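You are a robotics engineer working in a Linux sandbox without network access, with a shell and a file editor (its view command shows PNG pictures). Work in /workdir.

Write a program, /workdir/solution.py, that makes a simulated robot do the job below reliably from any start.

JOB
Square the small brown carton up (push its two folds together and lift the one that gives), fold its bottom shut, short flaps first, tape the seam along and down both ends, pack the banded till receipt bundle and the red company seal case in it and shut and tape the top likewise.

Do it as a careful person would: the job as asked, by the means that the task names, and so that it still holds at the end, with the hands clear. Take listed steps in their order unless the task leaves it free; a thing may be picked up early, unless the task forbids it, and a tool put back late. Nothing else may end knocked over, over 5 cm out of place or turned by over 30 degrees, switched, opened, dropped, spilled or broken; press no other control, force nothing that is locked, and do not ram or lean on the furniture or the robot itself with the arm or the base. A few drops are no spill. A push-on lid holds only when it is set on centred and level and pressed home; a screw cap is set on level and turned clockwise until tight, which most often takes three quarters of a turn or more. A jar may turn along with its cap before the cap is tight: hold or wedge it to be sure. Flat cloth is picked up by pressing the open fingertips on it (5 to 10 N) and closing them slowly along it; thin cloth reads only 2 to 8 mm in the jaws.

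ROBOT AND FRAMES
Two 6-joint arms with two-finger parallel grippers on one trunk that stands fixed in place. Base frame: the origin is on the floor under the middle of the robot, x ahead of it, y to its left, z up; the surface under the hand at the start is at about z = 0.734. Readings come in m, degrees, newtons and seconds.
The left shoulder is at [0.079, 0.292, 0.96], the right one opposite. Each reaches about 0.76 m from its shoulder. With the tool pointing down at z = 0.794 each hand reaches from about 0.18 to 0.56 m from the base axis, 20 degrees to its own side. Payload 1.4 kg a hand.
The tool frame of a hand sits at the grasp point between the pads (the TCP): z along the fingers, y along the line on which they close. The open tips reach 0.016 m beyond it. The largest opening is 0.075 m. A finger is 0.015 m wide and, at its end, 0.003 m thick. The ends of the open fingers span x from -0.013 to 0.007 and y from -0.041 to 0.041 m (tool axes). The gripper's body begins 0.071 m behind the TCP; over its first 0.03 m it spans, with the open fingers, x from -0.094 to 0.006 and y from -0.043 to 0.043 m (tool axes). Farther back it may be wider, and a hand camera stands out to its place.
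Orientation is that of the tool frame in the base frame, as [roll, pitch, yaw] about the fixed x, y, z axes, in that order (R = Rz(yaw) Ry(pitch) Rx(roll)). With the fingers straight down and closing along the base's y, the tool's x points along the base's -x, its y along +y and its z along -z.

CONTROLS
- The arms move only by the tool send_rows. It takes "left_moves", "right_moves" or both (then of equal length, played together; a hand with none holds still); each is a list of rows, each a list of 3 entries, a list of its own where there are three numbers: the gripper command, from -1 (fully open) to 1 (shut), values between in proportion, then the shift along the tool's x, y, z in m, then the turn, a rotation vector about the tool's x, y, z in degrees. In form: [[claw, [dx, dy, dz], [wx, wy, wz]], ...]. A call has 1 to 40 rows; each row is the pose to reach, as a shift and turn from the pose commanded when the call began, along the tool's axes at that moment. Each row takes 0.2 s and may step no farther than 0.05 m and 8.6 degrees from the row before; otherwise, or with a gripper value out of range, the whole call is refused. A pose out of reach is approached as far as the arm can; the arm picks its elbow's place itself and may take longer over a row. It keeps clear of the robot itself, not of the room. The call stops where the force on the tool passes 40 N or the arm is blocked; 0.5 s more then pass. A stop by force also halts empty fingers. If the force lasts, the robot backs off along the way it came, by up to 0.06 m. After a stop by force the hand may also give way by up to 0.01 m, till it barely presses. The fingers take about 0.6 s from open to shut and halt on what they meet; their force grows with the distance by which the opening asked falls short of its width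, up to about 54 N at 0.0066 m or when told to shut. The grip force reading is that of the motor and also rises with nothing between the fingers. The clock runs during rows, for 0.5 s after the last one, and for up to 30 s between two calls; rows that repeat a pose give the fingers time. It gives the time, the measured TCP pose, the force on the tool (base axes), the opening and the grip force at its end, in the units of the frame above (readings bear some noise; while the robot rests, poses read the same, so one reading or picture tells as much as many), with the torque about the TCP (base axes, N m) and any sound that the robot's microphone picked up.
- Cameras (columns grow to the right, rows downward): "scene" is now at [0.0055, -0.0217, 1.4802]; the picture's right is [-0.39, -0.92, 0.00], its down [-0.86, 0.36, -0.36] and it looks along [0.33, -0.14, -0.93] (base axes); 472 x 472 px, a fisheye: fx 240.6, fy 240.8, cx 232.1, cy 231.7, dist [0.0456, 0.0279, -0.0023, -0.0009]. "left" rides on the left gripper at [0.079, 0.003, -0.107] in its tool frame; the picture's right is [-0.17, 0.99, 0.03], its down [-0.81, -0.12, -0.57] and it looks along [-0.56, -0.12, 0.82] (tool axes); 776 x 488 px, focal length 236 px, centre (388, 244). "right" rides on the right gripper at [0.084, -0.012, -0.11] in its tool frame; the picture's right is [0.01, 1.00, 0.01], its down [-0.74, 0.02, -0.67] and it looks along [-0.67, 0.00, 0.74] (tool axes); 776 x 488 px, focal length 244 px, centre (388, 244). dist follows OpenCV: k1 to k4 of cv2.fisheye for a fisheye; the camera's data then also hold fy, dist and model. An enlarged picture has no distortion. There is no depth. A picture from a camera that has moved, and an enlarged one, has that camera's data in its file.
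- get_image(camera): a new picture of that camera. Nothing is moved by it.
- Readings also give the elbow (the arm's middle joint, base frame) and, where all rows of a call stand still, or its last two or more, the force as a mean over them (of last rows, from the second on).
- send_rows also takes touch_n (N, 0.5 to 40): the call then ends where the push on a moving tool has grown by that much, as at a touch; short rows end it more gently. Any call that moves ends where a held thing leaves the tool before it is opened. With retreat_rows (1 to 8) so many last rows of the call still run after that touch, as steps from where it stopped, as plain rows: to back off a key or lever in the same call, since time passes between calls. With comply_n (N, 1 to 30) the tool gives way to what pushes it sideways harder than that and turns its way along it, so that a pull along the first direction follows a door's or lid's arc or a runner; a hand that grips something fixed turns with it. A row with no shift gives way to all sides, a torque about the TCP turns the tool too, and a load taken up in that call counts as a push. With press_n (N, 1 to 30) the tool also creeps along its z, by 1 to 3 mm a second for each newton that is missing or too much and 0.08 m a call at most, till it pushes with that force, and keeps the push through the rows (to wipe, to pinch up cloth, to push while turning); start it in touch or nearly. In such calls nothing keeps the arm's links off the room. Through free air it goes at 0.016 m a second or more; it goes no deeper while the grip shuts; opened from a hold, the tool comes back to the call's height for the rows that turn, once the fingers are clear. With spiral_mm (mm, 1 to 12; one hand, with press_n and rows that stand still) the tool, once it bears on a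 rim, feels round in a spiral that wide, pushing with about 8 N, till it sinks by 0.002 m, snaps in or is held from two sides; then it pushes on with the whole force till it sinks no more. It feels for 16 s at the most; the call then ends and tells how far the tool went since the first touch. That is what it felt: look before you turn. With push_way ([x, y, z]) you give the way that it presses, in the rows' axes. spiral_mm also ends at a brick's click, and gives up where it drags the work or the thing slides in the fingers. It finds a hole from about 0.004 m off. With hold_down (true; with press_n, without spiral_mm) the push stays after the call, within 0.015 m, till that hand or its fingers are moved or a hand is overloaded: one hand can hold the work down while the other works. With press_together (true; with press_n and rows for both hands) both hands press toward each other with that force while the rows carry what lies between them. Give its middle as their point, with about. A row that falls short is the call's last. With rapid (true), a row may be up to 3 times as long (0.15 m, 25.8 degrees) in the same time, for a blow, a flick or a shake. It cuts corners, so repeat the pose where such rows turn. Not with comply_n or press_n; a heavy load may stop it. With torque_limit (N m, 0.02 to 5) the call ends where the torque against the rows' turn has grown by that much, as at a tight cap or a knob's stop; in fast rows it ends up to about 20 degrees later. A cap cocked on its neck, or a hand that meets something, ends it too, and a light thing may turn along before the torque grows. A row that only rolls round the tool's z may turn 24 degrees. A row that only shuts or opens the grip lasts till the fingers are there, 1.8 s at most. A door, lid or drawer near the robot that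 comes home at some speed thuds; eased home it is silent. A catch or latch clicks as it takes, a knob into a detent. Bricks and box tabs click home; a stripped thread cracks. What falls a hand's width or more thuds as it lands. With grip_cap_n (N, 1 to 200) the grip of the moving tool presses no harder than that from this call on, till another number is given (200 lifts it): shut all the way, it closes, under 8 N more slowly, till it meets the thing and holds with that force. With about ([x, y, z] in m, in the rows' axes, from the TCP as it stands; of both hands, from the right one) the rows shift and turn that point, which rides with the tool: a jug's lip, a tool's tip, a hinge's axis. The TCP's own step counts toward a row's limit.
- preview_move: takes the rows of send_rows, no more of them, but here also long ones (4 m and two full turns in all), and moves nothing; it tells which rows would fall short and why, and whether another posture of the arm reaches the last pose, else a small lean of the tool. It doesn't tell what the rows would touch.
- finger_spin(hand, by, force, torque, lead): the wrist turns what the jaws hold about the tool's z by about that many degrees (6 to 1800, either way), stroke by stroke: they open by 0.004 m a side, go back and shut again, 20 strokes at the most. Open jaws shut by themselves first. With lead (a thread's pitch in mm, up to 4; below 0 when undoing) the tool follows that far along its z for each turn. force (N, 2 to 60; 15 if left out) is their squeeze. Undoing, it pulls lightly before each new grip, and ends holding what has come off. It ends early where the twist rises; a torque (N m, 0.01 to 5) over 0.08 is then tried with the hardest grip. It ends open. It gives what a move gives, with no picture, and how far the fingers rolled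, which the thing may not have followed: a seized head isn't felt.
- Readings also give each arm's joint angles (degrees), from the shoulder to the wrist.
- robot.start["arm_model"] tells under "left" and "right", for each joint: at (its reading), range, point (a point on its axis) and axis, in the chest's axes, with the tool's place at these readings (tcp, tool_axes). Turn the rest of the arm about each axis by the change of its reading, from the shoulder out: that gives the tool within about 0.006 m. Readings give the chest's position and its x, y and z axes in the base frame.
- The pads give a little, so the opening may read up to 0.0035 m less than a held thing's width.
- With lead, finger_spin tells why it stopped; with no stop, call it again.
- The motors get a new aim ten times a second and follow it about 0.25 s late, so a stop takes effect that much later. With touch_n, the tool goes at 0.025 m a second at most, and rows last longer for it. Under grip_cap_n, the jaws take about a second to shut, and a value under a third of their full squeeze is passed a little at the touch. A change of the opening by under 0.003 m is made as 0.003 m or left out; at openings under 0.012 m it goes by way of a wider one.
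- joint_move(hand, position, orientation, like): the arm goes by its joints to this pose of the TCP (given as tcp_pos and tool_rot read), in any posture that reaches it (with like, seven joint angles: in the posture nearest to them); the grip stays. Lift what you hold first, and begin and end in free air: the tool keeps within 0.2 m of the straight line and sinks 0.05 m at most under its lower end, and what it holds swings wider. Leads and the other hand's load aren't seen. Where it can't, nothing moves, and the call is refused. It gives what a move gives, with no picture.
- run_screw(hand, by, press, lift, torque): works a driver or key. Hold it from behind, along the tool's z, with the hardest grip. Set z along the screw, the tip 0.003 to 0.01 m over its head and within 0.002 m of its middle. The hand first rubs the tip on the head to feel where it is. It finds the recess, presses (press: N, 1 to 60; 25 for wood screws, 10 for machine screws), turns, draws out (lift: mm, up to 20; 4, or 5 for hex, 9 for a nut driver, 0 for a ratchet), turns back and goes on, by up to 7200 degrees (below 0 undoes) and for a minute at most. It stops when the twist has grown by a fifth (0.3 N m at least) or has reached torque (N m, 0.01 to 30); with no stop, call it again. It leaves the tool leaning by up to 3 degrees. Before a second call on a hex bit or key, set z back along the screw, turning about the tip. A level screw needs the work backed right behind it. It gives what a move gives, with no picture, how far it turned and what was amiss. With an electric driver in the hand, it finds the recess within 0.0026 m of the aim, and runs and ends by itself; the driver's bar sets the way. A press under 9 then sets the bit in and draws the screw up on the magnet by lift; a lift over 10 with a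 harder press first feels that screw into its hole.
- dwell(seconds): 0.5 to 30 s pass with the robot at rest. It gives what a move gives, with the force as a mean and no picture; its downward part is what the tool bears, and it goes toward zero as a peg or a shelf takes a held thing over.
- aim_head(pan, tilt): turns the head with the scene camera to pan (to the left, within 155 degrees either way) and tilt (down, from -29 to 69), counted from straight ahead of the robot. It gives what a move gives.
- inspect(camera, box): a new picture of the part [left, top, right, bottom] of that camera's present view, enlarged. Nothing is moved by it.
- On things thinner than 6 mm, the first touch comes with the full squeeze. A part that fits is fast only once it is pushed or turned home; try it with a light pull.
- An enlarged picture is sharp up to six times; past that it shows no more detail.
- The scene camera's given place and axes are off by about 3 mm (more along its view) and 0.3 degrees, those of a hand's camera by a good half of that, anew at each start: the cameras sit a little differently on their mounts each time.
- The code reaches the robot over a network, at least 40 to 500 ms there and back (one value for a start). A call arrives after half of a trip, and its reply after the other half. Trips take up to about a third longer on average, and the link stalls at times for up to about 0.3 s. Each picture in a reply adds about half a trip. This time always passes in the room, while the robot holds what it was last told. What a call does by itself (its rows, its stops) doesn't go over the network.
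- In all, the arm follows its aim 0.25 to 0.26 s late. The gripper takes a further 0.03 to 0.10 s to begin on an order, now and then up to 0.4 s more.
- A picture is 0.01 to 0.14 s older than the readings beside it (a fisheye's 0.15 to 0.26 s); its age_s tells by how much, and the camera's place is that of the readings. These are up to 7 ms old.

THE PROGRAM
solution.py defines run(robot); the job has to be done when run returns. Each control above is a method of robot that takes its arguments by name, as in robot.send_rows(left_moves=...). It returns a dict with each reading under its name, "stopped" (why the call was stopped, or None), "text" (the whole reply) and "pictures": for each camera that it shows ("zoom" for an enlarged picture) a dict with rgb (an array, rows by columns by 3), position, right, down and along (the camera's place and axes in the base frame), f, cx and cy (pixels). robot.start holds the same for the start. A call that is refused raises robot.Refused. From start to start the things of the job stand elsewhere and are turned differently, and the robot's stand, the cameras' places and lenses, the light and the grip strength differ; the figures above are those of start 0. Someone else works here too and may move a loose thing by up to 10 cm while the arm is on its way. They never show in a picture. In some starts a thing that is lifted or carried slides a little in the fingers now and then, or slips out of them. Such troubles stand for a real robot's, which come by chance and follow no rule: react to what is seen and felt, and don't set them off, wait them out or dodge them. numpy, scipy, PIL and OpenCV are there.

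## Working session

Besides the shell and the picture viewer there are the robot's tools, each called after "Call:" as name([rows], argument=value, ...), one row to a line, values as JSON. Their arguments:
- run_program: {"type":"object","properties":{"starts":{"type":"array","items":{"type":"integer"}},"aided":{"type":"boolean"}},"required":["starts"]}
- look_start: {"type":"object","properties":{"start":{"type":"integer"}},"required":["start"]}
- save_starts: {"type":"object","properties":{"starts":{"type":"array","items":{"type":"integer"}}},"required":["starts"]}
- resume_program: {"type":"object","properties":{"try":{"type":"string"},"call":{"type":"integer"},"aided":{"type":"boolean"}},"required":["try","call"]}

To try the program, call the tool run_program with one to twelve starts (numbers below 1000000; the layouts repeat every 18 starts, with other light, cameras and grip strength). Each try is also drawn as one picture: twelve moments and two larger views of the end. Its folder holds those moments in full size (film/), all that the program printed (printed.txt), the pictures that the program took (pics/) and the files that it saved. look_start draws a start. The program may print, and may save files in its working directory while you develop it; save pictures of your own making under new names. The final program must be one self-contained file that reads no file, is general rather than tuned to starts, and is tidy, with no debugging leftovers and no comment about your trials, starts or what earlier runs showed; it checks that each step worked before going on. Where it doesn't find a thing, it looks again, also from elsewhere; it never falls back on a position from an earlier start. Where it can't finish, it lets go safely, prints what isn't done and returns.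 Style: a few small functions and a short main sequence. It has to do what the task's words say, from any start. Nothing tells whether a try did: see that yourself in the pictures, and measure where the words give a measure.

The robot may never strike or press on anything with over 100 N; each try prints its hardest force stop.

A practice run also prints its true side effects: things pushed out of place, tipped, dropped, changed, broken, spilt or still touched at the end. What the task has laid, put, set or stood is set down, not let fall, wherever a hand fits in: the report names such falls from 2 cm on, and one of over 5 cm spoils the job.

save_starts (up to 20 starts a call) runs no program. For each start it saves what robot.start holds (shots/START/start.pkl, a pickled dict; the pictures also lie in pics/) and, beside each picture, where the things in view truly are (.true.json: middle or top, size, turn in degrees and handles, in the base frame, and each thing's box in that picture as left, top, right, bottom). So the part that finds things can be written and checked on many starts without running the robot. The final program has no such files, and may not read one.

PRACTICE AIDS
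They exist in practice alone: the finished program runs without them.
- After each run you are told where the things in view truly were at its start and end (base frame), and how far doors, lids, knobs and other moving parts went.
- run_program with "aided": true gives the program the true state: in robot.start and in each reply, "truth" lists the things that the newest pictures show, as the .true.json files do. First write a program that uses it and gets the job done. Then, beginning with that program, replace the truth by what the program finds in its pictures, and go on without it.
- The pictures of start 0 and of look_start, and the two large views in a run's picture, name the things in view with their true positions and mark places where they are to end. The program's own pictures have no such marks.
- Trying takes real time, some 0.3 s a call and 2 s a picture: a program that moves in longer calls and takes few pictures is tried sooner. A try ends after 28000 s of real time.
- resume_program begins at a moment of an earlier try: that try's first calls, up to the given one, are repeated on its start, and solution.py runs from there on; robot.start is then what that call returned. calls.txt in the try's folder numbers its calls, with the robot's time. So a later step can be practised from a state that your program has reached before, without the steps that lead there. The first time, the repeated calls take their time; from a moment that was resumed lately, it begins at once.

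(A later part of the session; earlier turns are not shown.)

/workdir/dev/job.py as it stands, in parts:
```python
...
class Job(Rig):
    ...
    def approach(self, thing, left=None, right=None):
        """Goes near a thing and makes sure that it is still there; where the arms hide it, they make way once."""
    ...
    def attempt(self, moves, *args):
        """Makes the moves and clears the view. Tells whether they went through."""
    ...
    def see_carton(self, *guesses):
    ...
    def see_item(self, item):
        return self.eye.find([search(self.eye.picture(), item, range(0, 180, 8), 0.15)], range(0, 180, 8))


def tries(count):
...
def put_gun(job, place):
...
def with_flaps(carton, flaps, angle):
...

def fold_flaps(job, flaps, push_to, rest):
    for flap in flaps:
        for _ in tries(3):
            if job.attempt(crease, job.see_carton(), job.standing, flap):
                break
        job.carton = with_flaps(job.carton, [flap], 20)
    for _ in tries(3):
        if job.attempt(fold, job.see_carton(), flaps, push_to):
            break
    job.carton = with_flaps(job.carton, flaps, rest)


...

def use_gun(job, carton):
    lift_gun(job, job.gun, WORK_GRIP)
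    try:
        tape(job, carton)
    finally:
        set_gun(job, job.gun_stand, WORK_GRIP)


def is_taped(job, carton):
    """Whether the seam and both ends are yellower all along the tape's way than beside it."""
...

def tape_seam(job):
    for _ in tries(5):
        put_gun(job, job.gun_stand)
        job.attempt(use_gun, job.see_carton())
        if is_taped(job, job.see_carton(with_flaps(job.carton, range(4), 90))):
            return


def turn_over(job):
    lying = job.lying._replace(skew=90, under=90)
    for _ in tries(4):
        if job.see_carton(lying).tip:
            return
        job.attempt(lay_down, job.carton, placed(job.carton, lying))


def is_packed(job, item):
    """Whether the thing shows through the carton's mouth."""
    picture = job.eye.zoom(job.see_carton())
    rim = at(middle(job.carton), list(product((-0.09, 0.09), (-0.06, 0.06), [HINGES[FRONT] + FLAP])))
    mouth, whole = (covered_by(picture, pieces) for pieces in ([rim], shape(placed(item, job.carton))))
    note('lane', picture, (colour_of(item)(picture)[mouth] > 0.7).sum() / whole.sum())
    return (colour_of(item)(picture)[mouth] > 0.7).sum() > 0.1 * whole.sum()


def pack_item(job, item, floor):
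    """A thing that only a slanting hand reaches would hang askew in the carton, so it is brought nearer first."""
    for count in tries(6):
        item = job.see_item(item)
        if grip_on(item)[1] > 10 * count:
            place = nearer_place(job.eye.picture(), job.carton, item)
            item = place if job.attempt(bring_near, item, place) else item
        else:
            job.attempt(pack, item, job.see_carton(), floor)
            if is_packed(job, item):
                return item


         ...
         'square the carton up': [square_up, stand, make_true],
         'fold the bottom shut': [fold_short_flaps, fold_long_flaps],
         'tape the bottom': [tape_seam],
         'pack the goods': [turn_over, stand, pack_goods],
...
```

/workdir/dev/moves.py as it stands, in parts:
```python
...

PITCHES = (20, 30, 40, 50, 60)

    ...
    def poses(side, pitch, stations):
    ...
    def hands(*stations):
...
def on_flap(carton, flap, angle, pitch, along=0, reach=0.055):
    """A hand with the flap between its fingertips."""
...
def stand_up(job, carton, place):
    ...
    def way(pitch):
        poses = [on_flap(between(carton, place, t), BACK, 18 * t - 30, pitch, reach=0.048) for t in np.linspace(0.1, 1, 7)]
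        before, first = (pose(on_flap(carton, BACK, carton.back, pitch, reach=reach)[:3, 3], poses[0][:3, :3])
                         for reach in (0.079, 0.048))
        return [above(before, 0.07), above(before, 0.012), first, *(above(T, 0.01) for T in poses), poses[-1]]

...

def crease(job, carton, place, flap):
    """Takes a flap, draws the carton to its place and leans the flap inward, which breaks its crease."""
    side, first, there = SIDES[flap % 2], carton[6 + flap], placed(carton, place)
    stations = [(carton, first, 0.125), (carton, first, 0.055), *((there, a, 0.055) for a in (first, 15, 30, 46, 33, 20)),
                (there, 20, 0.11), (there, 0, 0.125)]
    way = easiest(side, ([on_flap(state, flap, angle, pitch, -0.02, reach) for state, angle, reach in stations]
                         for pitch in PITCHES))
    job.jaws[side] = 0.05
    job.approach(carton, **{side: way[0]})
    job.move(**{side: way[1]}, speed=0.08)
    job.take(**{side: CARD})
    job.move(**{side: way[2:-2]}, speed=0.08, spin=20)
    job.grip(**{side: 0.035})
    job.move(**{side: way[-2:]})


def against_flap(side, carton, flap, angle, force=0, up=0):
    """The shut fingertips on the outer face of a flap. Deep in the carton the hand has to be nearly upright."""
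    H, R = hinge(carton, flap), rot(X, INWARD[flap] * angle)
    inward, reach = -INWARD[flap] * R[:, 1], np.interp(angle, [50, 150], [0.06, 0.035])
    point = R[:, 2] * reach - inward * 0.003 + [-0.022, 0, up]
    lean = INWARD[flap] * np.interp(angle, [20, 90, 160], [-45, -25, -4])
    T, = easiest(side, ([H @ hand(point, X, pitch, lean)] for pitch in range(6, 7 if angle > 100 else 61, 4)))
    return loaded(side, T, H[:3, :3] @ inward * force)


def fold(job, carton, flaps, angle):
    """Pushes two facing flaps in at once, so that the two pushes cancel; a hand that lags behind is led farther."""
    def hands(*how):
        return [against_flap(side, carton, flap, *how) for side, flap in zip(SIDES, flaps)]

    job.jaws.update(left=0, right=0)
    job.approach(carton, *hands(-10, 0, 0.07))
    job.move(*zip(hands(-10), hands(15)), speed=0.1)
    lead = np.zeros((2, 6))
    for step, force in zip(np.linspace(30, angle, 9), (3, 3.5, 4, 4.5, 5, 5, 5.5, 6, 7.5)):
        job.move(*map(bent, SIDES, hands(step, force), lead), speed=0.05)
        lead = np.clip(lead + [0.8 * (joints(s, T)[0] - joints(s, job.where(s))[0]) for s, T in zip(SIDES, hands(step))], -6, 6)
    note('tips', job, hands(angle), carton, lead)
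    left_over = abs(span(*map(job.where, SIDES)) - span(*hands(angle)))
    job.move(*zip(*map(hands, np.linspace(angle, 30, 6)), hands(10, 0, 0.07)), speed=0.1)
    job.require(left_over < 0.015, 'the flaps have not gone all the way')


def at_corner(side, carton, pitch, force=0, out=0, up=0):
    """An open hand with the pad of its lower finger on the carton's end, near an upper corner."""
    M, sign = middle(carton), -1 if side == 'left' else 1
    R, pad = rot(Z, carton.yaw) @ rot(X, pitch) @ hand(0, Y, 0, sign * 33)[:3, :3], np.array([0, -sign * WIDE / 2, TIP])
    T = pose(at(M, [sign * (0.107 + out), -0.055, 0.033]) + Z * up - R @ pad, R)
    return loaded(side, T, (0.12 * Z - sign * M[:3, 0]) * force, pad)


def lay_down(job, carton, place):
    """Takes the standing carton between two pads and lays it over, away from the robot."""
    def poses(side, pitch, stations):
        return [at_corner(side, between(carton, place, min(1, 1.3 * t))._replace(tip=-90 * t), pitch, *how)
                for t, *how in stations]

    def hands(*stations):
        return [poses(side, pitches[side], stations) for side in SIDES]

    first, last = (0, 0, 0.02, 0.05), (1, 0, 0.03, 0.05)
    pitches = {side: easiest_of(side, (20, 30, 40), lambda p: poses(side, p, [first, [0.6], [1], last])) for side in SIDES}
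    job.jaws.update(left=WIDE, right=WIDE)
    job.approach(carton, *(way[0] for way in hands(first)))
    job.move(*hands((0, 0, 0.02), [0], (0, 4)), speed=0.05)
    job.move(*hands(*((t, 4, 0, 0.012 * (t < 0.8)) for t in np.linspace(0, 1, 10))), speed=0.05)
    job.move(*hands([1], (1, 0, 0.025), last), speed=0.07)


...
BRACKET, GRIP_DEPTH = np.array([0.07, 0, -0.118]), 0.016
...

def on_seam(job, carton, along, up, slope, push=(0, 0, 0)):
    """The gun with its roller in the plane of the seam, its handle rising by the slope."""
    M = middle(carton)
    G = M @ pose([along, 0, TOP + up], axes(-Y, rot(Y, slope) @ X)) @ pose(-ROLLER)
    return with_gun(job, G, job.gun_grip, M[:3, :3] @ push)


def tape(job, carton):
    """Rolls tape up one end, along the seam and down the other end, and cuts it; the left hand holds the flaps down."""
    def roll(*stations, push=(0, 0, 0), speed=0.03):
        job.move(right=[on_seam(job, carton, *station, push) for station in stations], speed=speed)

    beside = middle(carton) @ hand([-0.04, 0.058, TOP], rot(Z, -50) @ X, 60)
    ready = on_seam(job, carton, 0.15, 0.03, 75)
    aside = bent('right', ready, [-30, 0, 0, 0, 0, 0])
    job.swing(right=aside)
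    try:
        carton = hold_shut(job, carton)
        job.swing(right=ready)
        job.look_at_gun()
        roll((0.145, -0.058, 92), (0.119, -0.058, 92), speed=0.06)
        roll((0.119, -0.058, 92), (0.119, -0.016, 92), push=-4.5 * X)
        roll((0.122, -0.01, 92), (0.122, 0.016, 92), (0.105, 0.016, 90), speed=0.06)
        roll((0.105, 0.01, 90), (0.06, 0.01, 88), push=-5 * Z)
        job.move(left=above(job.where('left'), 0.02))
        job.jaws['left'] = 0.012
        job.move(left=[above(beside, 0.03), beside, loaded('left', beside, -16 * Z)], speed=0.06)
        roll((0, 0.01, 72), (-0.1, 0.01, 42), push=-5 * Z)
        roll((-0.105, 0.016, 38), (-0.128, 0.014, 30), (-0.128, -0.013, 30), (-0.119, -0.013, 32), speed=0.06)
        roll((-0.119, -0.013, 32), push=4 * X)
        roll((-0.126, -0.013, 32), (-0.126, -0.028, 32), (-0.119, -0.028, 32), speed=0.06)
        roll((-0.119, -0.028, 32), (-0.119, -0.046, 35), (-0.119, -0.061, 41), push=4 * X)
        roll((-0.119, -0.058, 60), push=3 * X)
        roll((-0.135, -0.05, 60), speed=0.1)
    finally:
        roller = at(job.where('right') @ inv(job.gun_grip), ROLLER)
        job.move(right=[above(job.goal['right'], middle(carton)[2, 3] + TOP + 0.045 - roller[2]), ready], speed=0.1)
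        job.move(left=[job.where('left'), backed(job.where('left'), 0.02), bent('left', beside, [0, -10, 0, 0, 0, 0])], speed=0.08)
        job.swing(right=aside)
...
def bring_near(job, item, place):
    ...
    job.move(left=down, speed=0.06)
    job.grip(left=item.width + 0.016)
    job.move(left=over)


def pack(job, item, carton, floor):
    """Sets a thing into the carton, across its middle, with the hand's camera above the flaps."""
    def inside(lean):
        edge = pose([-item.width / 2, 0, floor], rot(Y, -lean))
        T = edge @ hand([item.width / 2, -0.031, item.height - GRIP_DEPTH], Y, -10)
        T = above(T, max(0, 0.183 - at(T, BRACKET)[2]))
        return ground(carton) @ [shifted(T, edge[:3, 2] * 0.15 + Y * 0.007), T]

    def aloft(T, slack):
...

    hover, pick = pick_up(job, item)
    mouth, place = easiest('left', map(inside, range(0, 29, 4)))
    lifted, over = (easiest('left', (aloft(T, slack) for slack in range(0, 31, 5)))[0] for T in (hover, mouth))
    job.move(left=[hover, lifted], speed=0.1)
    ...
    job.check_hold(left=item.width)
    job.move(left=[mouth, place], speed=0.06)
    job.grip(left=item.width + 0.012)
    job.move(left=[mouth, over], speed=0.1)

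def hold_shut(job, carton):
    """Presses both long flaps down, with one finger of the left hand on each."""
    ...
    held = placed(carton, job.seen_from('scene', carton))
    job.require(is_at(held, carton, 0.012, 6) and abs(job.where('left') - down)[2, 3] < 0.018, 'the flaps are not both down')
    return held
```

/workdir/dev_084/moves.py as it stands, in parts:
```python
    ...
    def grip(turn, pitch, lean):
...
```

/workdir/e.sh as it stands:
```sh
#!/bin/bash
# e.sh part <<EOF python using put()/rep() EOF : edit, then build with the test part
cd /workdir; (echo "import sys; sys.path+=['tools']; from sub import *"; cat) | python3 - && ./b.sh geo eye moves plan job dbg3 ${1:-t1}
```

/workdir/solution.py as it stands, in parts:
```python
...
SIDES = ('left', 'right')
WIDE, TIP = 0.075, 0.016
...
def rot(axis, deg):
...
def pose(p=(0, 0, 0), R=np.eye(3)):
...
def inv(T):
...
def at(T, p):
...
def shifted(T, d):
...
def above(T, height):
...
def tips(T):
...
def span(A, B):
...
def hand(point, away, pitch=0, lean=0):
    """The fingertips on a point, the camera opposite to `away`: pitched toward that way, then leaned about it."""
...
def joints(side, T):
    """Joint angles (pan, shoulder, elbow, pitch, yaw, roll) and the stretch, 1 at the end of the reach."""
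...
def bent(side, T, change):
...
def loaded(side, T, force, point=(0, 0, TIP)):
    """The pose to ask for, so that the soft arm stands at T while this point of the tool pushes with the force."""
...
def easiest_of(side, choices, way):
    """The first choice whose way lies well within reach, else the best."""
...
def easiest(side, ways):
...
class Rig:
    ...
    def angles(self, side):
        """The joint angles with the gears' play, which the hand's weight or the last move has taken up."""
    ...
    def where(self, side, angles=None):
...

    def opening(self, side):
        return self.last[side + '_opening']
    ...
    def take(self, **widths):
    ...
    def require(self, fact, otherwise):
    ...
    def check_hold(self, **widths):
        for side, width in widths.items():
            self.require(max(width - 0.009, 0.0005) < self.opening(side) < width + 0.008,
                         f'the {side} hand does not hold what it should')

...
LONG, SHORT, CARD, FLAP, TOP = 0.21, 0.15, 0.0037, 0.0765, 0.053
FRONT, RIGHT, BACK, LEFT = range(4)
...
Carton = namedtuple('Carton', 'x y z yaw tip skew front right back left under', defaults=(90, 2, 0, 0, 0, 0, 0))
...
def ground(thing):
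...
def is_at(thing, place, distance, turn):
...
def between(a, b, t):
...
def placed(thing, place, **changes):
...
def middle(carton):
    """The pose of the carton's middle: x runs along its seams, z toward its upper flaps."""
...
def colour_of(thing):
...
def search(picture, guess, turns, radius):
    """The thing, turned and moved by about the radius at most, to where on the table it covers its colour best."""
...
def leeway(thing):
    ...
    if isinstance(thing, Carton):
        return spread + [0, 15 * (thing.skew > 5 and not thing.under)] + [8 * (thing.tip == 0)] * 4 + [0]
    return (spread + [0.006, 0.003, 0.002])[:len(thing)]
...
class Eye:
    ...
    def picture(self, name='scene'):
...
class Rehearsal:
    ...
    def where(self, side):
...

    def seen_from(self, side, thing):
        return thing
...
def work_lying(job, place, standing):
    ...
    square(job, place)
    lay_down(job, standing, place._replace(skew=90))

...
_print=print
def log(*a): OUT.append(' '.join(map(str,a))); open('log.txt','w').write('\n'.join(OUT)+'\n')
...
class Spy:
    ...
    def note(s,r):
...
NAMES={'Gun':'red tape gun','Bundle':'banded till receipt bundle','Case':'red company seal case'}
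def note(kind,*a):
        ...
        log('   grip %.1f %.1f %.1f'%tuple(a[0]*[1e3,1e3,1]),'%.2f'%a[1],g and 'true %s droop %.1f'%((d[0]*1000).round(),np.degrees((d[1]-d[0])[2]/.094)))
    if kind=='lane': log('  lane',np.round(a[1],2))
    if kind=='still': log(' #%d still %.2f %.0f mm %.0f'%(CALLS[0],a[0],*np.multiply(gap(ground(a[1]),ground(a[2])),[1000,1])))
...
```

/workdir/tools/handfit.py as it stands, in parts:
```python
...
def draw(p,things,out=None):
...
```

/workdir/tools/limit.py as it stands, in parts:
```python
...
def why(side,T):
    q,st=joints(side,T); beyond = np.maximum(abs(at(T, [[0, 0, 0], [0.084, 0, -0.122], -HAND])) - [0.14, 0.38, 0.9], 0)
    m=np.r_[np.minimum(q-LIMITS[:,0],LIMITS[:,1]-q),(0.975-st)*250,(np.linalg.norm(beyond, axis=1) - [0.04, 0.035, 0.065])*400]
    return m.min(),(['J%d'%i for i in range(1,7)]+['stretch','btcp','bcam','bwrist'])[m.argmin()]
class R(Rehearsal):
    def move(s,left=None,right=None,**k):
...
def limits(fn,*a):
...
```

View /tmp/m.png

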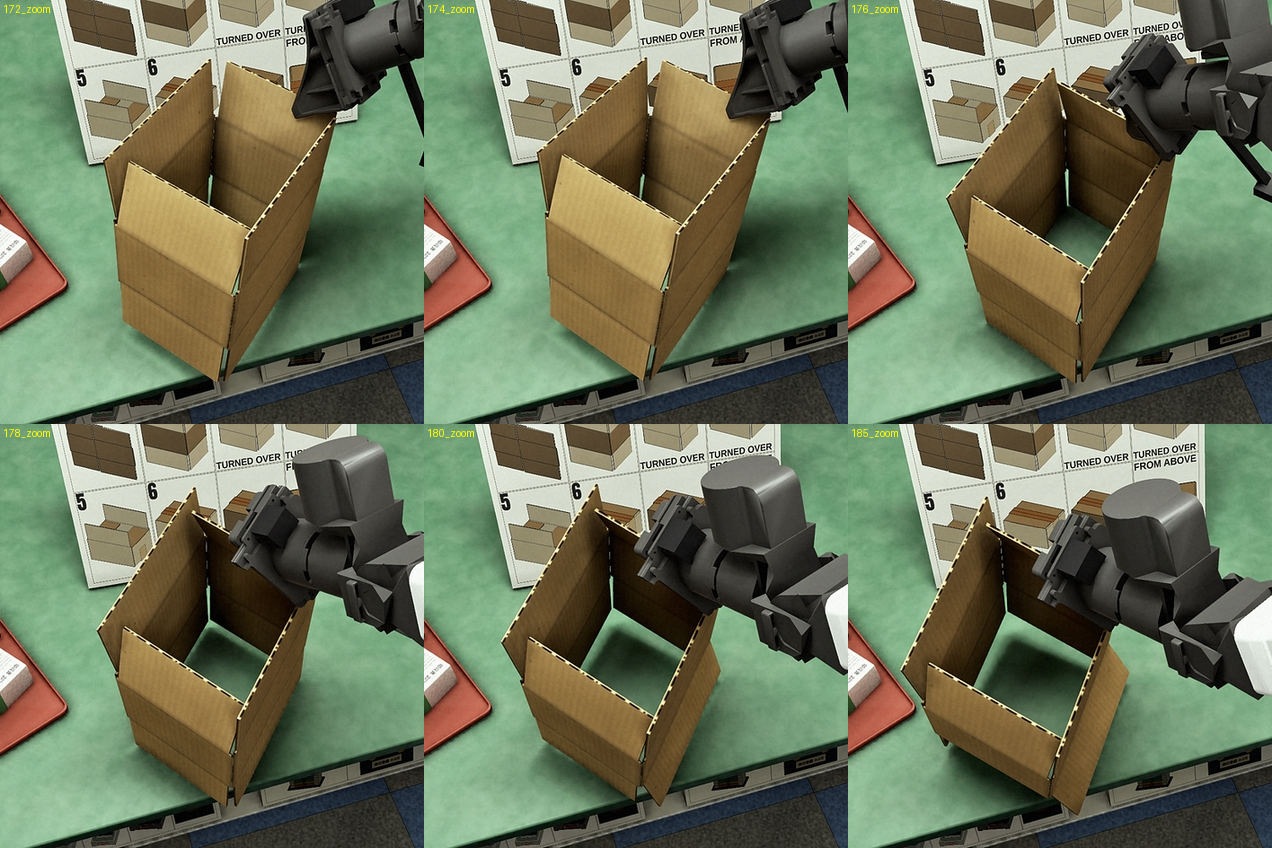

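```bash
cd /workdir
./e.sh all <<'E'
rep('geo','[0.04, 0.035, 0.065]','[0.04, 0.035, 0.072]',
'''            self.require(max(width - 0.009, 0.0005) < self.opening(side) < width + 0.008,
                         f'the {side} hand does not hold what it should')''',
'''            self.require(width / 4 < self.opening(side) < width + 0.008, f'the {side} hand does not hold what it should')''',
'''    def opening(self, side):''','''    def lag(self, side, T):
        """By how much the joints fall short of a pose."""
        return joints(side, T)[0] - joints(side, self.where(side))[0]

    def opening(self, side):''')
rep('eye','+ [8 * (thing.tip == 0)] * 4 + [0]','+ ([0, 0] if thing.tip else [8, 1]) * 2 + [0]')
rep('moves','''        poses = [on_flap(between(carton, place, t), BACK, 18 * t - 30, pitch, reach=0.048) for t in np.linspace(0.1, 1, 7)]
        before, first = (pose(on_flap(carton, BACK, carton.back, pitch, reach=reach)[:3, 3], poses[0][:3, :3])
                         for reach in (0.079, 0.048))
        return [above(before, 0.07), above(before, 0.012), first,''',
'''        poses = [on_flap(between(carton, place, t), BACK, 18 * t - 30, pitch, -0.02, 0.048) for t in np.linspace(0.1, 1, 7)]
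        before, first = (pose(on_flap(carton, BACK, carton.back, pitch, -0.02, reach)[:3, 3],
                              on_flap(carton, BACK, slant, pitch)[:3, :3]) for reach, slant in ((0.068, -48), (0.048, -37)))
        return [above(before, 0.07), before, first,''')
put('moves','''def draw(job, carton, place, flap, angles):
    """Takes a flap, draws the carton by it to its place, and there leans the flap to these angles."""
    side, first, there = SIDES[flap % 2], carton[6 + flap], placed(carton, place)
    stations = [(carton, first, 0.125), (carton, first, 0.055), *((there, a, 0.055) for a in (first, *angles)),
                (there, angles[-1], 0.11), (there, angles[-1] / 2, 0.125)]
    way = easiest(side, ([on_flap(state, flap, angle, pitch, along, reach) for state, angle, reach in stations]
                         for along in ([0] if flap % 2 else [-0.02, -0.06]) for pitch in PITCHES))
    job.jaws[side] = 0.05 if first < 30 else 0.035
    job.approach(carton, **{side: way[0]})
    job.move(**{side: way[1]}, speed=0.08)
    job.take(**{side: CARD})
    job.move(**{side: way[2:-2]}, speed=0.08, spin=20)
    job.grip(**{side: 0.03})
    job.move(**{side: way[-2:]})''','crease') if False else None
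import re
s=open('dev/moves.py').read()
a=s.index('def crease('); b=s.index('def against_flap(')
s=s[:a]+'''def draw(job, carton, place, flap, angles):
    """Takes a flap, draws the carton by it to its place, and there leans the flap to these angles."""
    side, first, there = SIDES[flap % 2], carton[6 + flap], placed(carton, place)
    stations = [(carton, first, 0.125), (carton, first, 0.055), *((there, a, 0.055) for a in (first, *angles)),
                (there, angles[-1], 0.11), (there, angles[-1] / 2, 0.125)]
    way = easiest(side, ([on_flap(state, flap, angle, pitch, along, reach) for state, angle, reach in stations]
                         for along in ([0] if flap % 2 else [-0.02, -0.06]) for pitch in PITCHES))
    job.jaws[side] = 0.05 if first < 30 else 0.035
    job.approach(carton, **{side: way[0]})
    job.move(**{side: way[1]}, speed=0.08)
    job.take(**{side: CARD})
    job.move(**{side: way[2:-2]}, speed=0.08, spin=20)
    job.grip(**{side: 0.035})
    job.move(**{side: way[-2:]})


'''+s[b:]
open('dev/moves.py','w').write(s)
rep('moves','''    for step, force in zip(np.linspace(30, angle, 9), (3, 3.5, 4, 4.5, 5, 5, 5.5, 6, 7.5)):
        job.move(*map(bent, SIDES, hands(step, force), lead), speed=0.05)
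        lead = np.clip(lead + [0.8 * (joints(s, T)[0] - joints(s, job.where(s))[0]) for s, T in zip(SIDES, hands(step))], -6, 6)
''','''    for step, force in zip([*np.linspace(30, angle, 9), angle, angle], (3, 3.5, 4, 4.5, 5, 5, 5.5, 6, 7.5, 7.5, 7.5)):
        job.move(*map(bent, SIDES, hands(step, force), lead), speed=0.05)
        lead = np.clip(lead + [0.8 * lag for lag in map(job.lag, SIDES, hands(step))], -6, 6)
''','''    left_over = abs(span(*map(job.where, SIDES)) - span(*hands(angle)))
''','''    left, right = (tips(job.where(side)) - tips(T) for side, T in zip(SIDES, hands(angle)))
''','''job.require(left_over < 0.015, ''','''job.require(max(abs(left[2]), abs(right[2]), np.linalg.norm(left - right) / 2) < 0.008, ''')
put('moves','''def at_end(side, carton, across, pitch, force=0, out=0, up=0):
    """An open hand with the pad of its lower finger on the carton's end, near the top."""
    M, sign = middle(carton), -1 if side == 'left' else 1
    R, pad = rot(Z, carton.yaw) @ rot(X, pitch) @ hand(0, Y, 0, sign * 33)[:3, :3], np.array([0, -sign * WIDE / 2, TIP])
    T = pose(at(M, [sign * (0.107 + out), across, 0.033]) + Z * up - R @ pad, R)
    return loaded(side, T, (0.12 * Z - sign * M[:3, 0]) * force, pad)''') if False else None
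rep('moves','def at_corner(side, carton, pitch, force=0','def at_end(side, carton, across, pitch, force=0',"end, near an upper corner.","end, near the top.",'-0.055, 0.033]','across, 0.033]',
'''def lay_down(job, carton, place):
    """Takes the standing carton between two pads and lays it over, away from the robot."""''','''def carry(job, carton, place, tip):
    """Takes the shut carton between two pads to its place. Held off its middle, it tips away from the robot."""''',
'''        return [at_corner(side, between(carton, place, min(1, 1.3 * t))._replace(tip=-90 * t), pitch, *how)
''','''        return [at_end(side, between(carton, there, min(1, 1.3 * t))._replace(tip=-tip * t), -0.055 * tip / 90, pitch, *how)
''','''    first, last = (0, 0, 0.02, 0.05), (1, 0, 0.03, 0.05)
''','''    first, last, there = (0, 0, 0.02, 0.05), (1, 0, 0.03, 0.05), placed(carton, place)
''','easiest_of(side, (20, 30, 40), lambda p','easiest_of(side, PITCHES, lambda p')
rep('moves','''def on_seam(job, carton, along, up, slope, push=(0, 0, 0)):''','''def on_seam(job, carton, along, up, slope, across=0.003, push=(0, 0, 0)):''','pose([along, 0, TOP + up]','pose([along, across, TOP + up]',
'''def tape(job, carton):''','''def tape(job, carton, offset=0):''',
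'''        job.move(right=[on_seam(job, carton, *station, push) for station in stations], speed=speed)
''','''        job.move(right=[on_seam(job, track, *station, push=push) for station in stations], speed=speed)

    track = placed(carton, (*at(ground(carton), Y * offset), carton.yaw))''',
'carton = hold_shut(job, carton)','hold_shut(job, carton)',
'roll((0, 0.01, 72), (-0.1, 0.01, 42), push=-5 * Z)','roll((0, 0.01, 72, 0.007), (-0.1, 0.01, 42, 0.011), push=-5 * Z)',
'(-0.128, 0.014, 30), (-0.128, -0.013, 30)','(-0.135, 0.014, 30), (-0.135, -0.013, 30)',
'roll((-0.126, -0.013, 32), (-0.126, -0.028, 32),','roll((-0.137, -0.013, 32), (-0.137, -0.028, 32),',
'''18, 'the flaps are not both down')
    return held''','''18, 'the flaps are not both down')''')
rep('moves','''    def inside(lean):
        edge = pose([-item.width / 2, 0, floor], rot(Y, -lean))
        T = edge @ hand([item.width / 2, -0.031, item.height - GRIP_DEPTH], Y, -10)
        T = above(T, max(0, 0.183 - at(T, BRACKET)[2]))
        return ground(carton) @ [shifted(T, edge[:3, 2] * 0.15 + Y * 0.007), T]
''','''    def inside(lean, up):
        edge = pose([-item.width / 2, up / 20, floor + up], rot(Y, -lean))
        T = edge @ hand([item.width / 2, -0.031, item.height - GRIP_DEPTH], Y, -10)
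        return [ground(carton) @ above(T, max(0, 0.183 - at(T, BRACKET)[2]))]
''','''    mouth, place = easiest('left', map(inside, range(0, 29, 4)))
''','''    mouth, place = (easiest('left', (inside(lean, up) for lean in range(0, 41, 2)))[0] for up in (0.13, 0))
''','''    job.move(left=[mouth, place], speed=0.06)
    job.grip(left=item.width + 0.012)
''','''    job.move(left=[bent('left', T, job.lag('left', over)) for T in (mouth, place)], speed=0.06)
    job.grip(left=min(WIDE, job.opening('left') + 0.022))
''','job.grip(left=item.width + 0.016)',"job.grip(left=WIDE)")
rep('plan','''    def seen_from(self, side, thing):''','''    def lag(self, side, T):
        return np.zeros(6)

    def opening(self, side):
        return 0

    def seen_from(self, side, thing):''','crease(job, carton, place, flap)','draw(job, carton, place, flap, CREASING)',
'lay_down(job, standing, place._replace(skew=90))','carry(job, standing, place, 90)')
rep('moves','PITCHES = (20, 30, 40, 50, 60)','PITCHES, CREASING = (20, 30, 40, 50, 60), (15, 30, 46, 33, 20)')
s=open('dev/job.py').read()
a=s.index('def fold_flaps('); b=s.index('def use_gun(')
s=s[:a]+'''def in_place(job):
    """The standing carton, put back first if it has strayed from its place."""
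    for _ in tries(4):
        carton = job.see_carton()
        if is_at(carton, job.standing, 0.022, 9):
            return carton
        if carton.back < 65:
            job.attempt(draw, carton, job.standing, BACK, [carton.back])
        else:
            job.attempt(carry, carton, job.standing, 0)


def fold_pair(job, flaps, push_to, rest):
    """Breaks the creases of two facing flaps, then pushes both in. Tells whether that has worked."""
    for flap in flaps:
        if job.carton[6 + flap] < 13:
            if job.attempt(draw, job.carton, job.standing, flap, CREASING):
                job.carton = with_flaps(job.carton, [flap], CREASING[-1])
            if job.see_carton()[6 + flap] < 13:
                return False
    done = job.attempt(fold, in_place(job), flaps, push_to)
    job.carton = with_flaps(job.carton, flaps if done else [], rest)
    job.see_carton()
    return done


def fold_shut(job):
    """The short flaps are pushed well past level, or they would spring back and bar the long ones."""
    for _ in tries(6):
        if fold_pair(job, (LEFT, RIGHT), 165, 90) and fold_pair(job, (BACK, FRONT), 90, 46):
            return


'''+s[b:]
open('dev/job.py','w').write(s)
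rep('job','[fold_short_flaps, fold_long_flaps],\n         \'tape the bottom','[fold_shut],\n         \'tape the bottom','[fold_short_flaps, fold_long_flaps]','[fold_shut]',
'def use_gun(job, carton):','def use_gun(job, carton, offset):','tape(job, carton)\n','tape(job, carton, offset)\n',
'job.attempt(lay_down, job.carton, placed(job.carton, lying))','job.attempt(carry, job.carton, lying, 90)',
'job.attempt(pack, item, job.see_carton(), floor)','job.attempt(pack, item, in_place(job), floor)',
'''search(self.eye.picture(), item, range(0, 180, 8), 0.15)]''','''search(self.eye.picture(), type(item)(*item[:3]), range(0, 180, 8), 0.15)]''',
'''    note('lane', picture, (colour_of(item)''','''    note('item', item)
    note('lane', picture, (colour_of(item)''')
put('job','''def tape_seam(job):
    """Where a pass leaves gaps, the next one runs a little to one side."""
    for count in tries(6):
        put_gun(job, job.gun_stand)
        job.attempt(use_gun, in_place(job), (0, 0.008, -0.008)[count % 3])
        if is_taped(job, job.see_carton(with_flaps(job.carton, range(4), 90))):
            return''')
rep('dbg3',"    if kind=='lane':","""    if kind=='item':
        F=JOB[0].robot.fresh; c=F.get('c inside') or F.get('c'); M=c and inv(pose(c.get('centre') or c.get('top'),rot(Z,c['yaw'])))
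        if c: log('  item',*[(n[:6],(at(M,t['centre'])*1000).round(),(t['yaw']-c['yaw'])%180,t.get('tilt')) for n,t in F.items() if n in (NAMES['Bundle'],NAMES['Case'])])
    if kind=='lane':""")
E
sed -i 's/0.035, 0.065/0.035, 0.072/' tools/limit.py; grep -n "track = " -A3 dev/moves.py; cat > /tmp/s3.py <<'E'
import sys; sys.path[:0]=['/workdir','/workdir/tools']
from limit import *
from solution import _print
for p in (Carton(.435,-.13,.734,-47,0,90),Carton(.425,-.17,.734,-50,0,90)):
  _print(limits(work_standing,p)); ly=Carton(.43,-.2,.734,-100)
  for d in ((0,0,0),(.03,-.025,5),(.09,0,0),(0,-.09,10),(-.07,0,-10),(0,.09,10),(.06,-.06,-15)):
    c=p._replace(x=p.x+d[0],y=p.y+d[1],yaw=p.yaw+d[2])
    _print(d,' | '.join(limits(*a).split(';')[0].rsplit(' ',1)[0] for a in ((carry,c,ly,90),(carry,c,p,0),(carry,c._replace(under=90),p,0),(draw,c._replace(back=46),p,BACK,[46]),(draw,c._replace(back=-8),p,BACK,[-8]),(draw,c._replace(back=46,under=90),p,BACK,[46]),(draw,c,p,LEFT,CREASING),(draw,c,p,RIGHT,CREASING))))
E
python3 /tmp/s3.py
```

```text
227:    track = placed(carton, (*at(ground(carton), Y * offset), carton.yaw))
228-    beside = middle(carton) @ hand([-0.04, 0.058, TOP], rot(Z, -50) @ X, 60)
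229-    ready = on_seam(job, carton, 0.15, 0.03, 75)
230-    aside = bent('right', ready, [-30, 0, 0, 0, 0, 0])
3 J4 r fold:844; 4 bcam r tape:939; 7 stretch r fold:840; 8 J4 l fold:840
(0, 0, 0)  |  |  |  |  |  |  | 
(0.03, -0.025, 5) -11 J4 r | -4 J4 r |  |  |  |  |  | 
(0.09, 0, 0) 4 J4 r | -4 stretch r | 6 stretch r |  |  |  |  | 
(0, -0.09, 10) -37 J4 r | -33 J4 r | -18 J4 r |  |  |  |  | 
(-0.07, 0, -10)  |  | -1 bcam l |  |  |  |  | 
(0, 0.09, 10)  |  |  |  |  |  |  | 
(0.06, -0.06, -15)  |  |  |  | 2 stretch l |  |  | 
1 J4 l fold:840; 3 bcam r tape:939; 5 stretch l fold:844; 7 J4 r fold:844
(0, 0, 0) 6 J4 r |  |  |  |  |  |  | 
(0.03, -0.025, 5) -15 J4 r | -8 J4 r | 8 J4 r |  |  |  |  | 
(0.09, 0, 0) 1 J4 r | 0 stretch r |  |  |  |  |  | 
(0, -0.09, 10) -39 J4 r | -35 J4 r | -19 J4 r |  |  |  |  | 
(-0.07, 0, -10)  |  | -3 bcam l |  |  |  |  | 
(0, 0.09, 10)  |  |  |  |  |  |  | 
(0.06, -0.06, -15)  |  |  |  | -8 stretch l |  |  | 
```

```bash
cd /workdir && ls && wc -l dev/*.py && cat e.sh b.sh l.sh p.sh z.sh
```

```text
b.sh
dev
dev_084
e.sh
l.sh
log.txt
p.sh
pics
runs
shots
solution.py
start0
tools
z.sh
     1 dev/all.py
   247 dev/base.py
    18 dev/c1.py
    15 dev/c2.py
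    63 dev/dbg.py
    26 dev/dbg2.py
    90 dev/dbg3.py
    15 dev/e1.py
    25 dev/e10.py
    33 dev/e11.py
    36 dev/e12.py
    28 dev/e13.py
    29 dev/e14.py
    21 dev/e15.py
    28 dev/e16.py
    23 dev/e17.py
    18 dev/e18.py
    22 dev/e19.py
    41 dev/e2.py
    27 dev/e20.py
    24 dev/e3.py
    30 dev/e4.py
    29 dev/e5.py
    25 dev/e6.py
    19 dev/e7.py
    27 dev/e8.py
    29 dev/e9.py
   418 dev/eye.py
   264 dev/eye_old.py
   273 dev/geo.py
   220 dev/geo_old.py
    11 dev/gunlib.py
   278 dev/job.py
   328 dev/moves.py
   122 dev/plan.py
     1 dev/t1.py
     7 dev/t2.py
    16 dev/t_sq.py
     6 dev/t_tape.py
  2933 total
#!/bin/bash
# e.sh part <<EOF python using put()/rep() EOF : edit, then build with the test part
cd /workdir; (echo "import sys; sys.path+=['tools']; from sub import *"; cat) | python3 - && ./b.sh geo eye moves plan job dbg3 ${1:-t1}
#!/bin/bash
# b.sh part1 part2 ... : concatenates dev parts into solution.py
cd /workdir; : > solution.py; for p in "$@"; do cat dev/$p.py >> solution.py; echo >> solution.py; done; python3 -c "import solution"
#!/bin/bash
# l.sh run from to : log lines between call numbers
awk -v a=${2:-0} -v b=${3:-9999} '{if (match($0,/#[0-9]+/)) n=substr($0,RSTART+1,RLENGTH-1)+0} n>=a && n<=b' /workdir/runs/$1*/log.txt | grep -v -E "still .* [0-2] mm|!!" | sed -E 's/\(0\.([0-9]+) (-?)0\.([0-9]+) 0\.[0-9]+/(\1 \2\3/; s/ +/ /g; s/ t90//' | cut -c1-170
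#!/bin/bash
# p.sh cols scale run calls.. : montage of the pictures at these calls
cd /workdir; c=$1; s=$2; shift 2; tools/mont.py /tmp/m.png $c $s $(python3 tools/picno.py "$@")
#!/bin/bash
# z.sh cols scale lastN [run-dir] : montage of the last N zoom pictures of the latest run
cd /workdir; d=${4:-$(ls -dt runs/*/ | head -1)}; tools/mont.py /tmp/m.png $1 $2 $(ls -v $d/pics/*zoom.png | tail -n $3)
```

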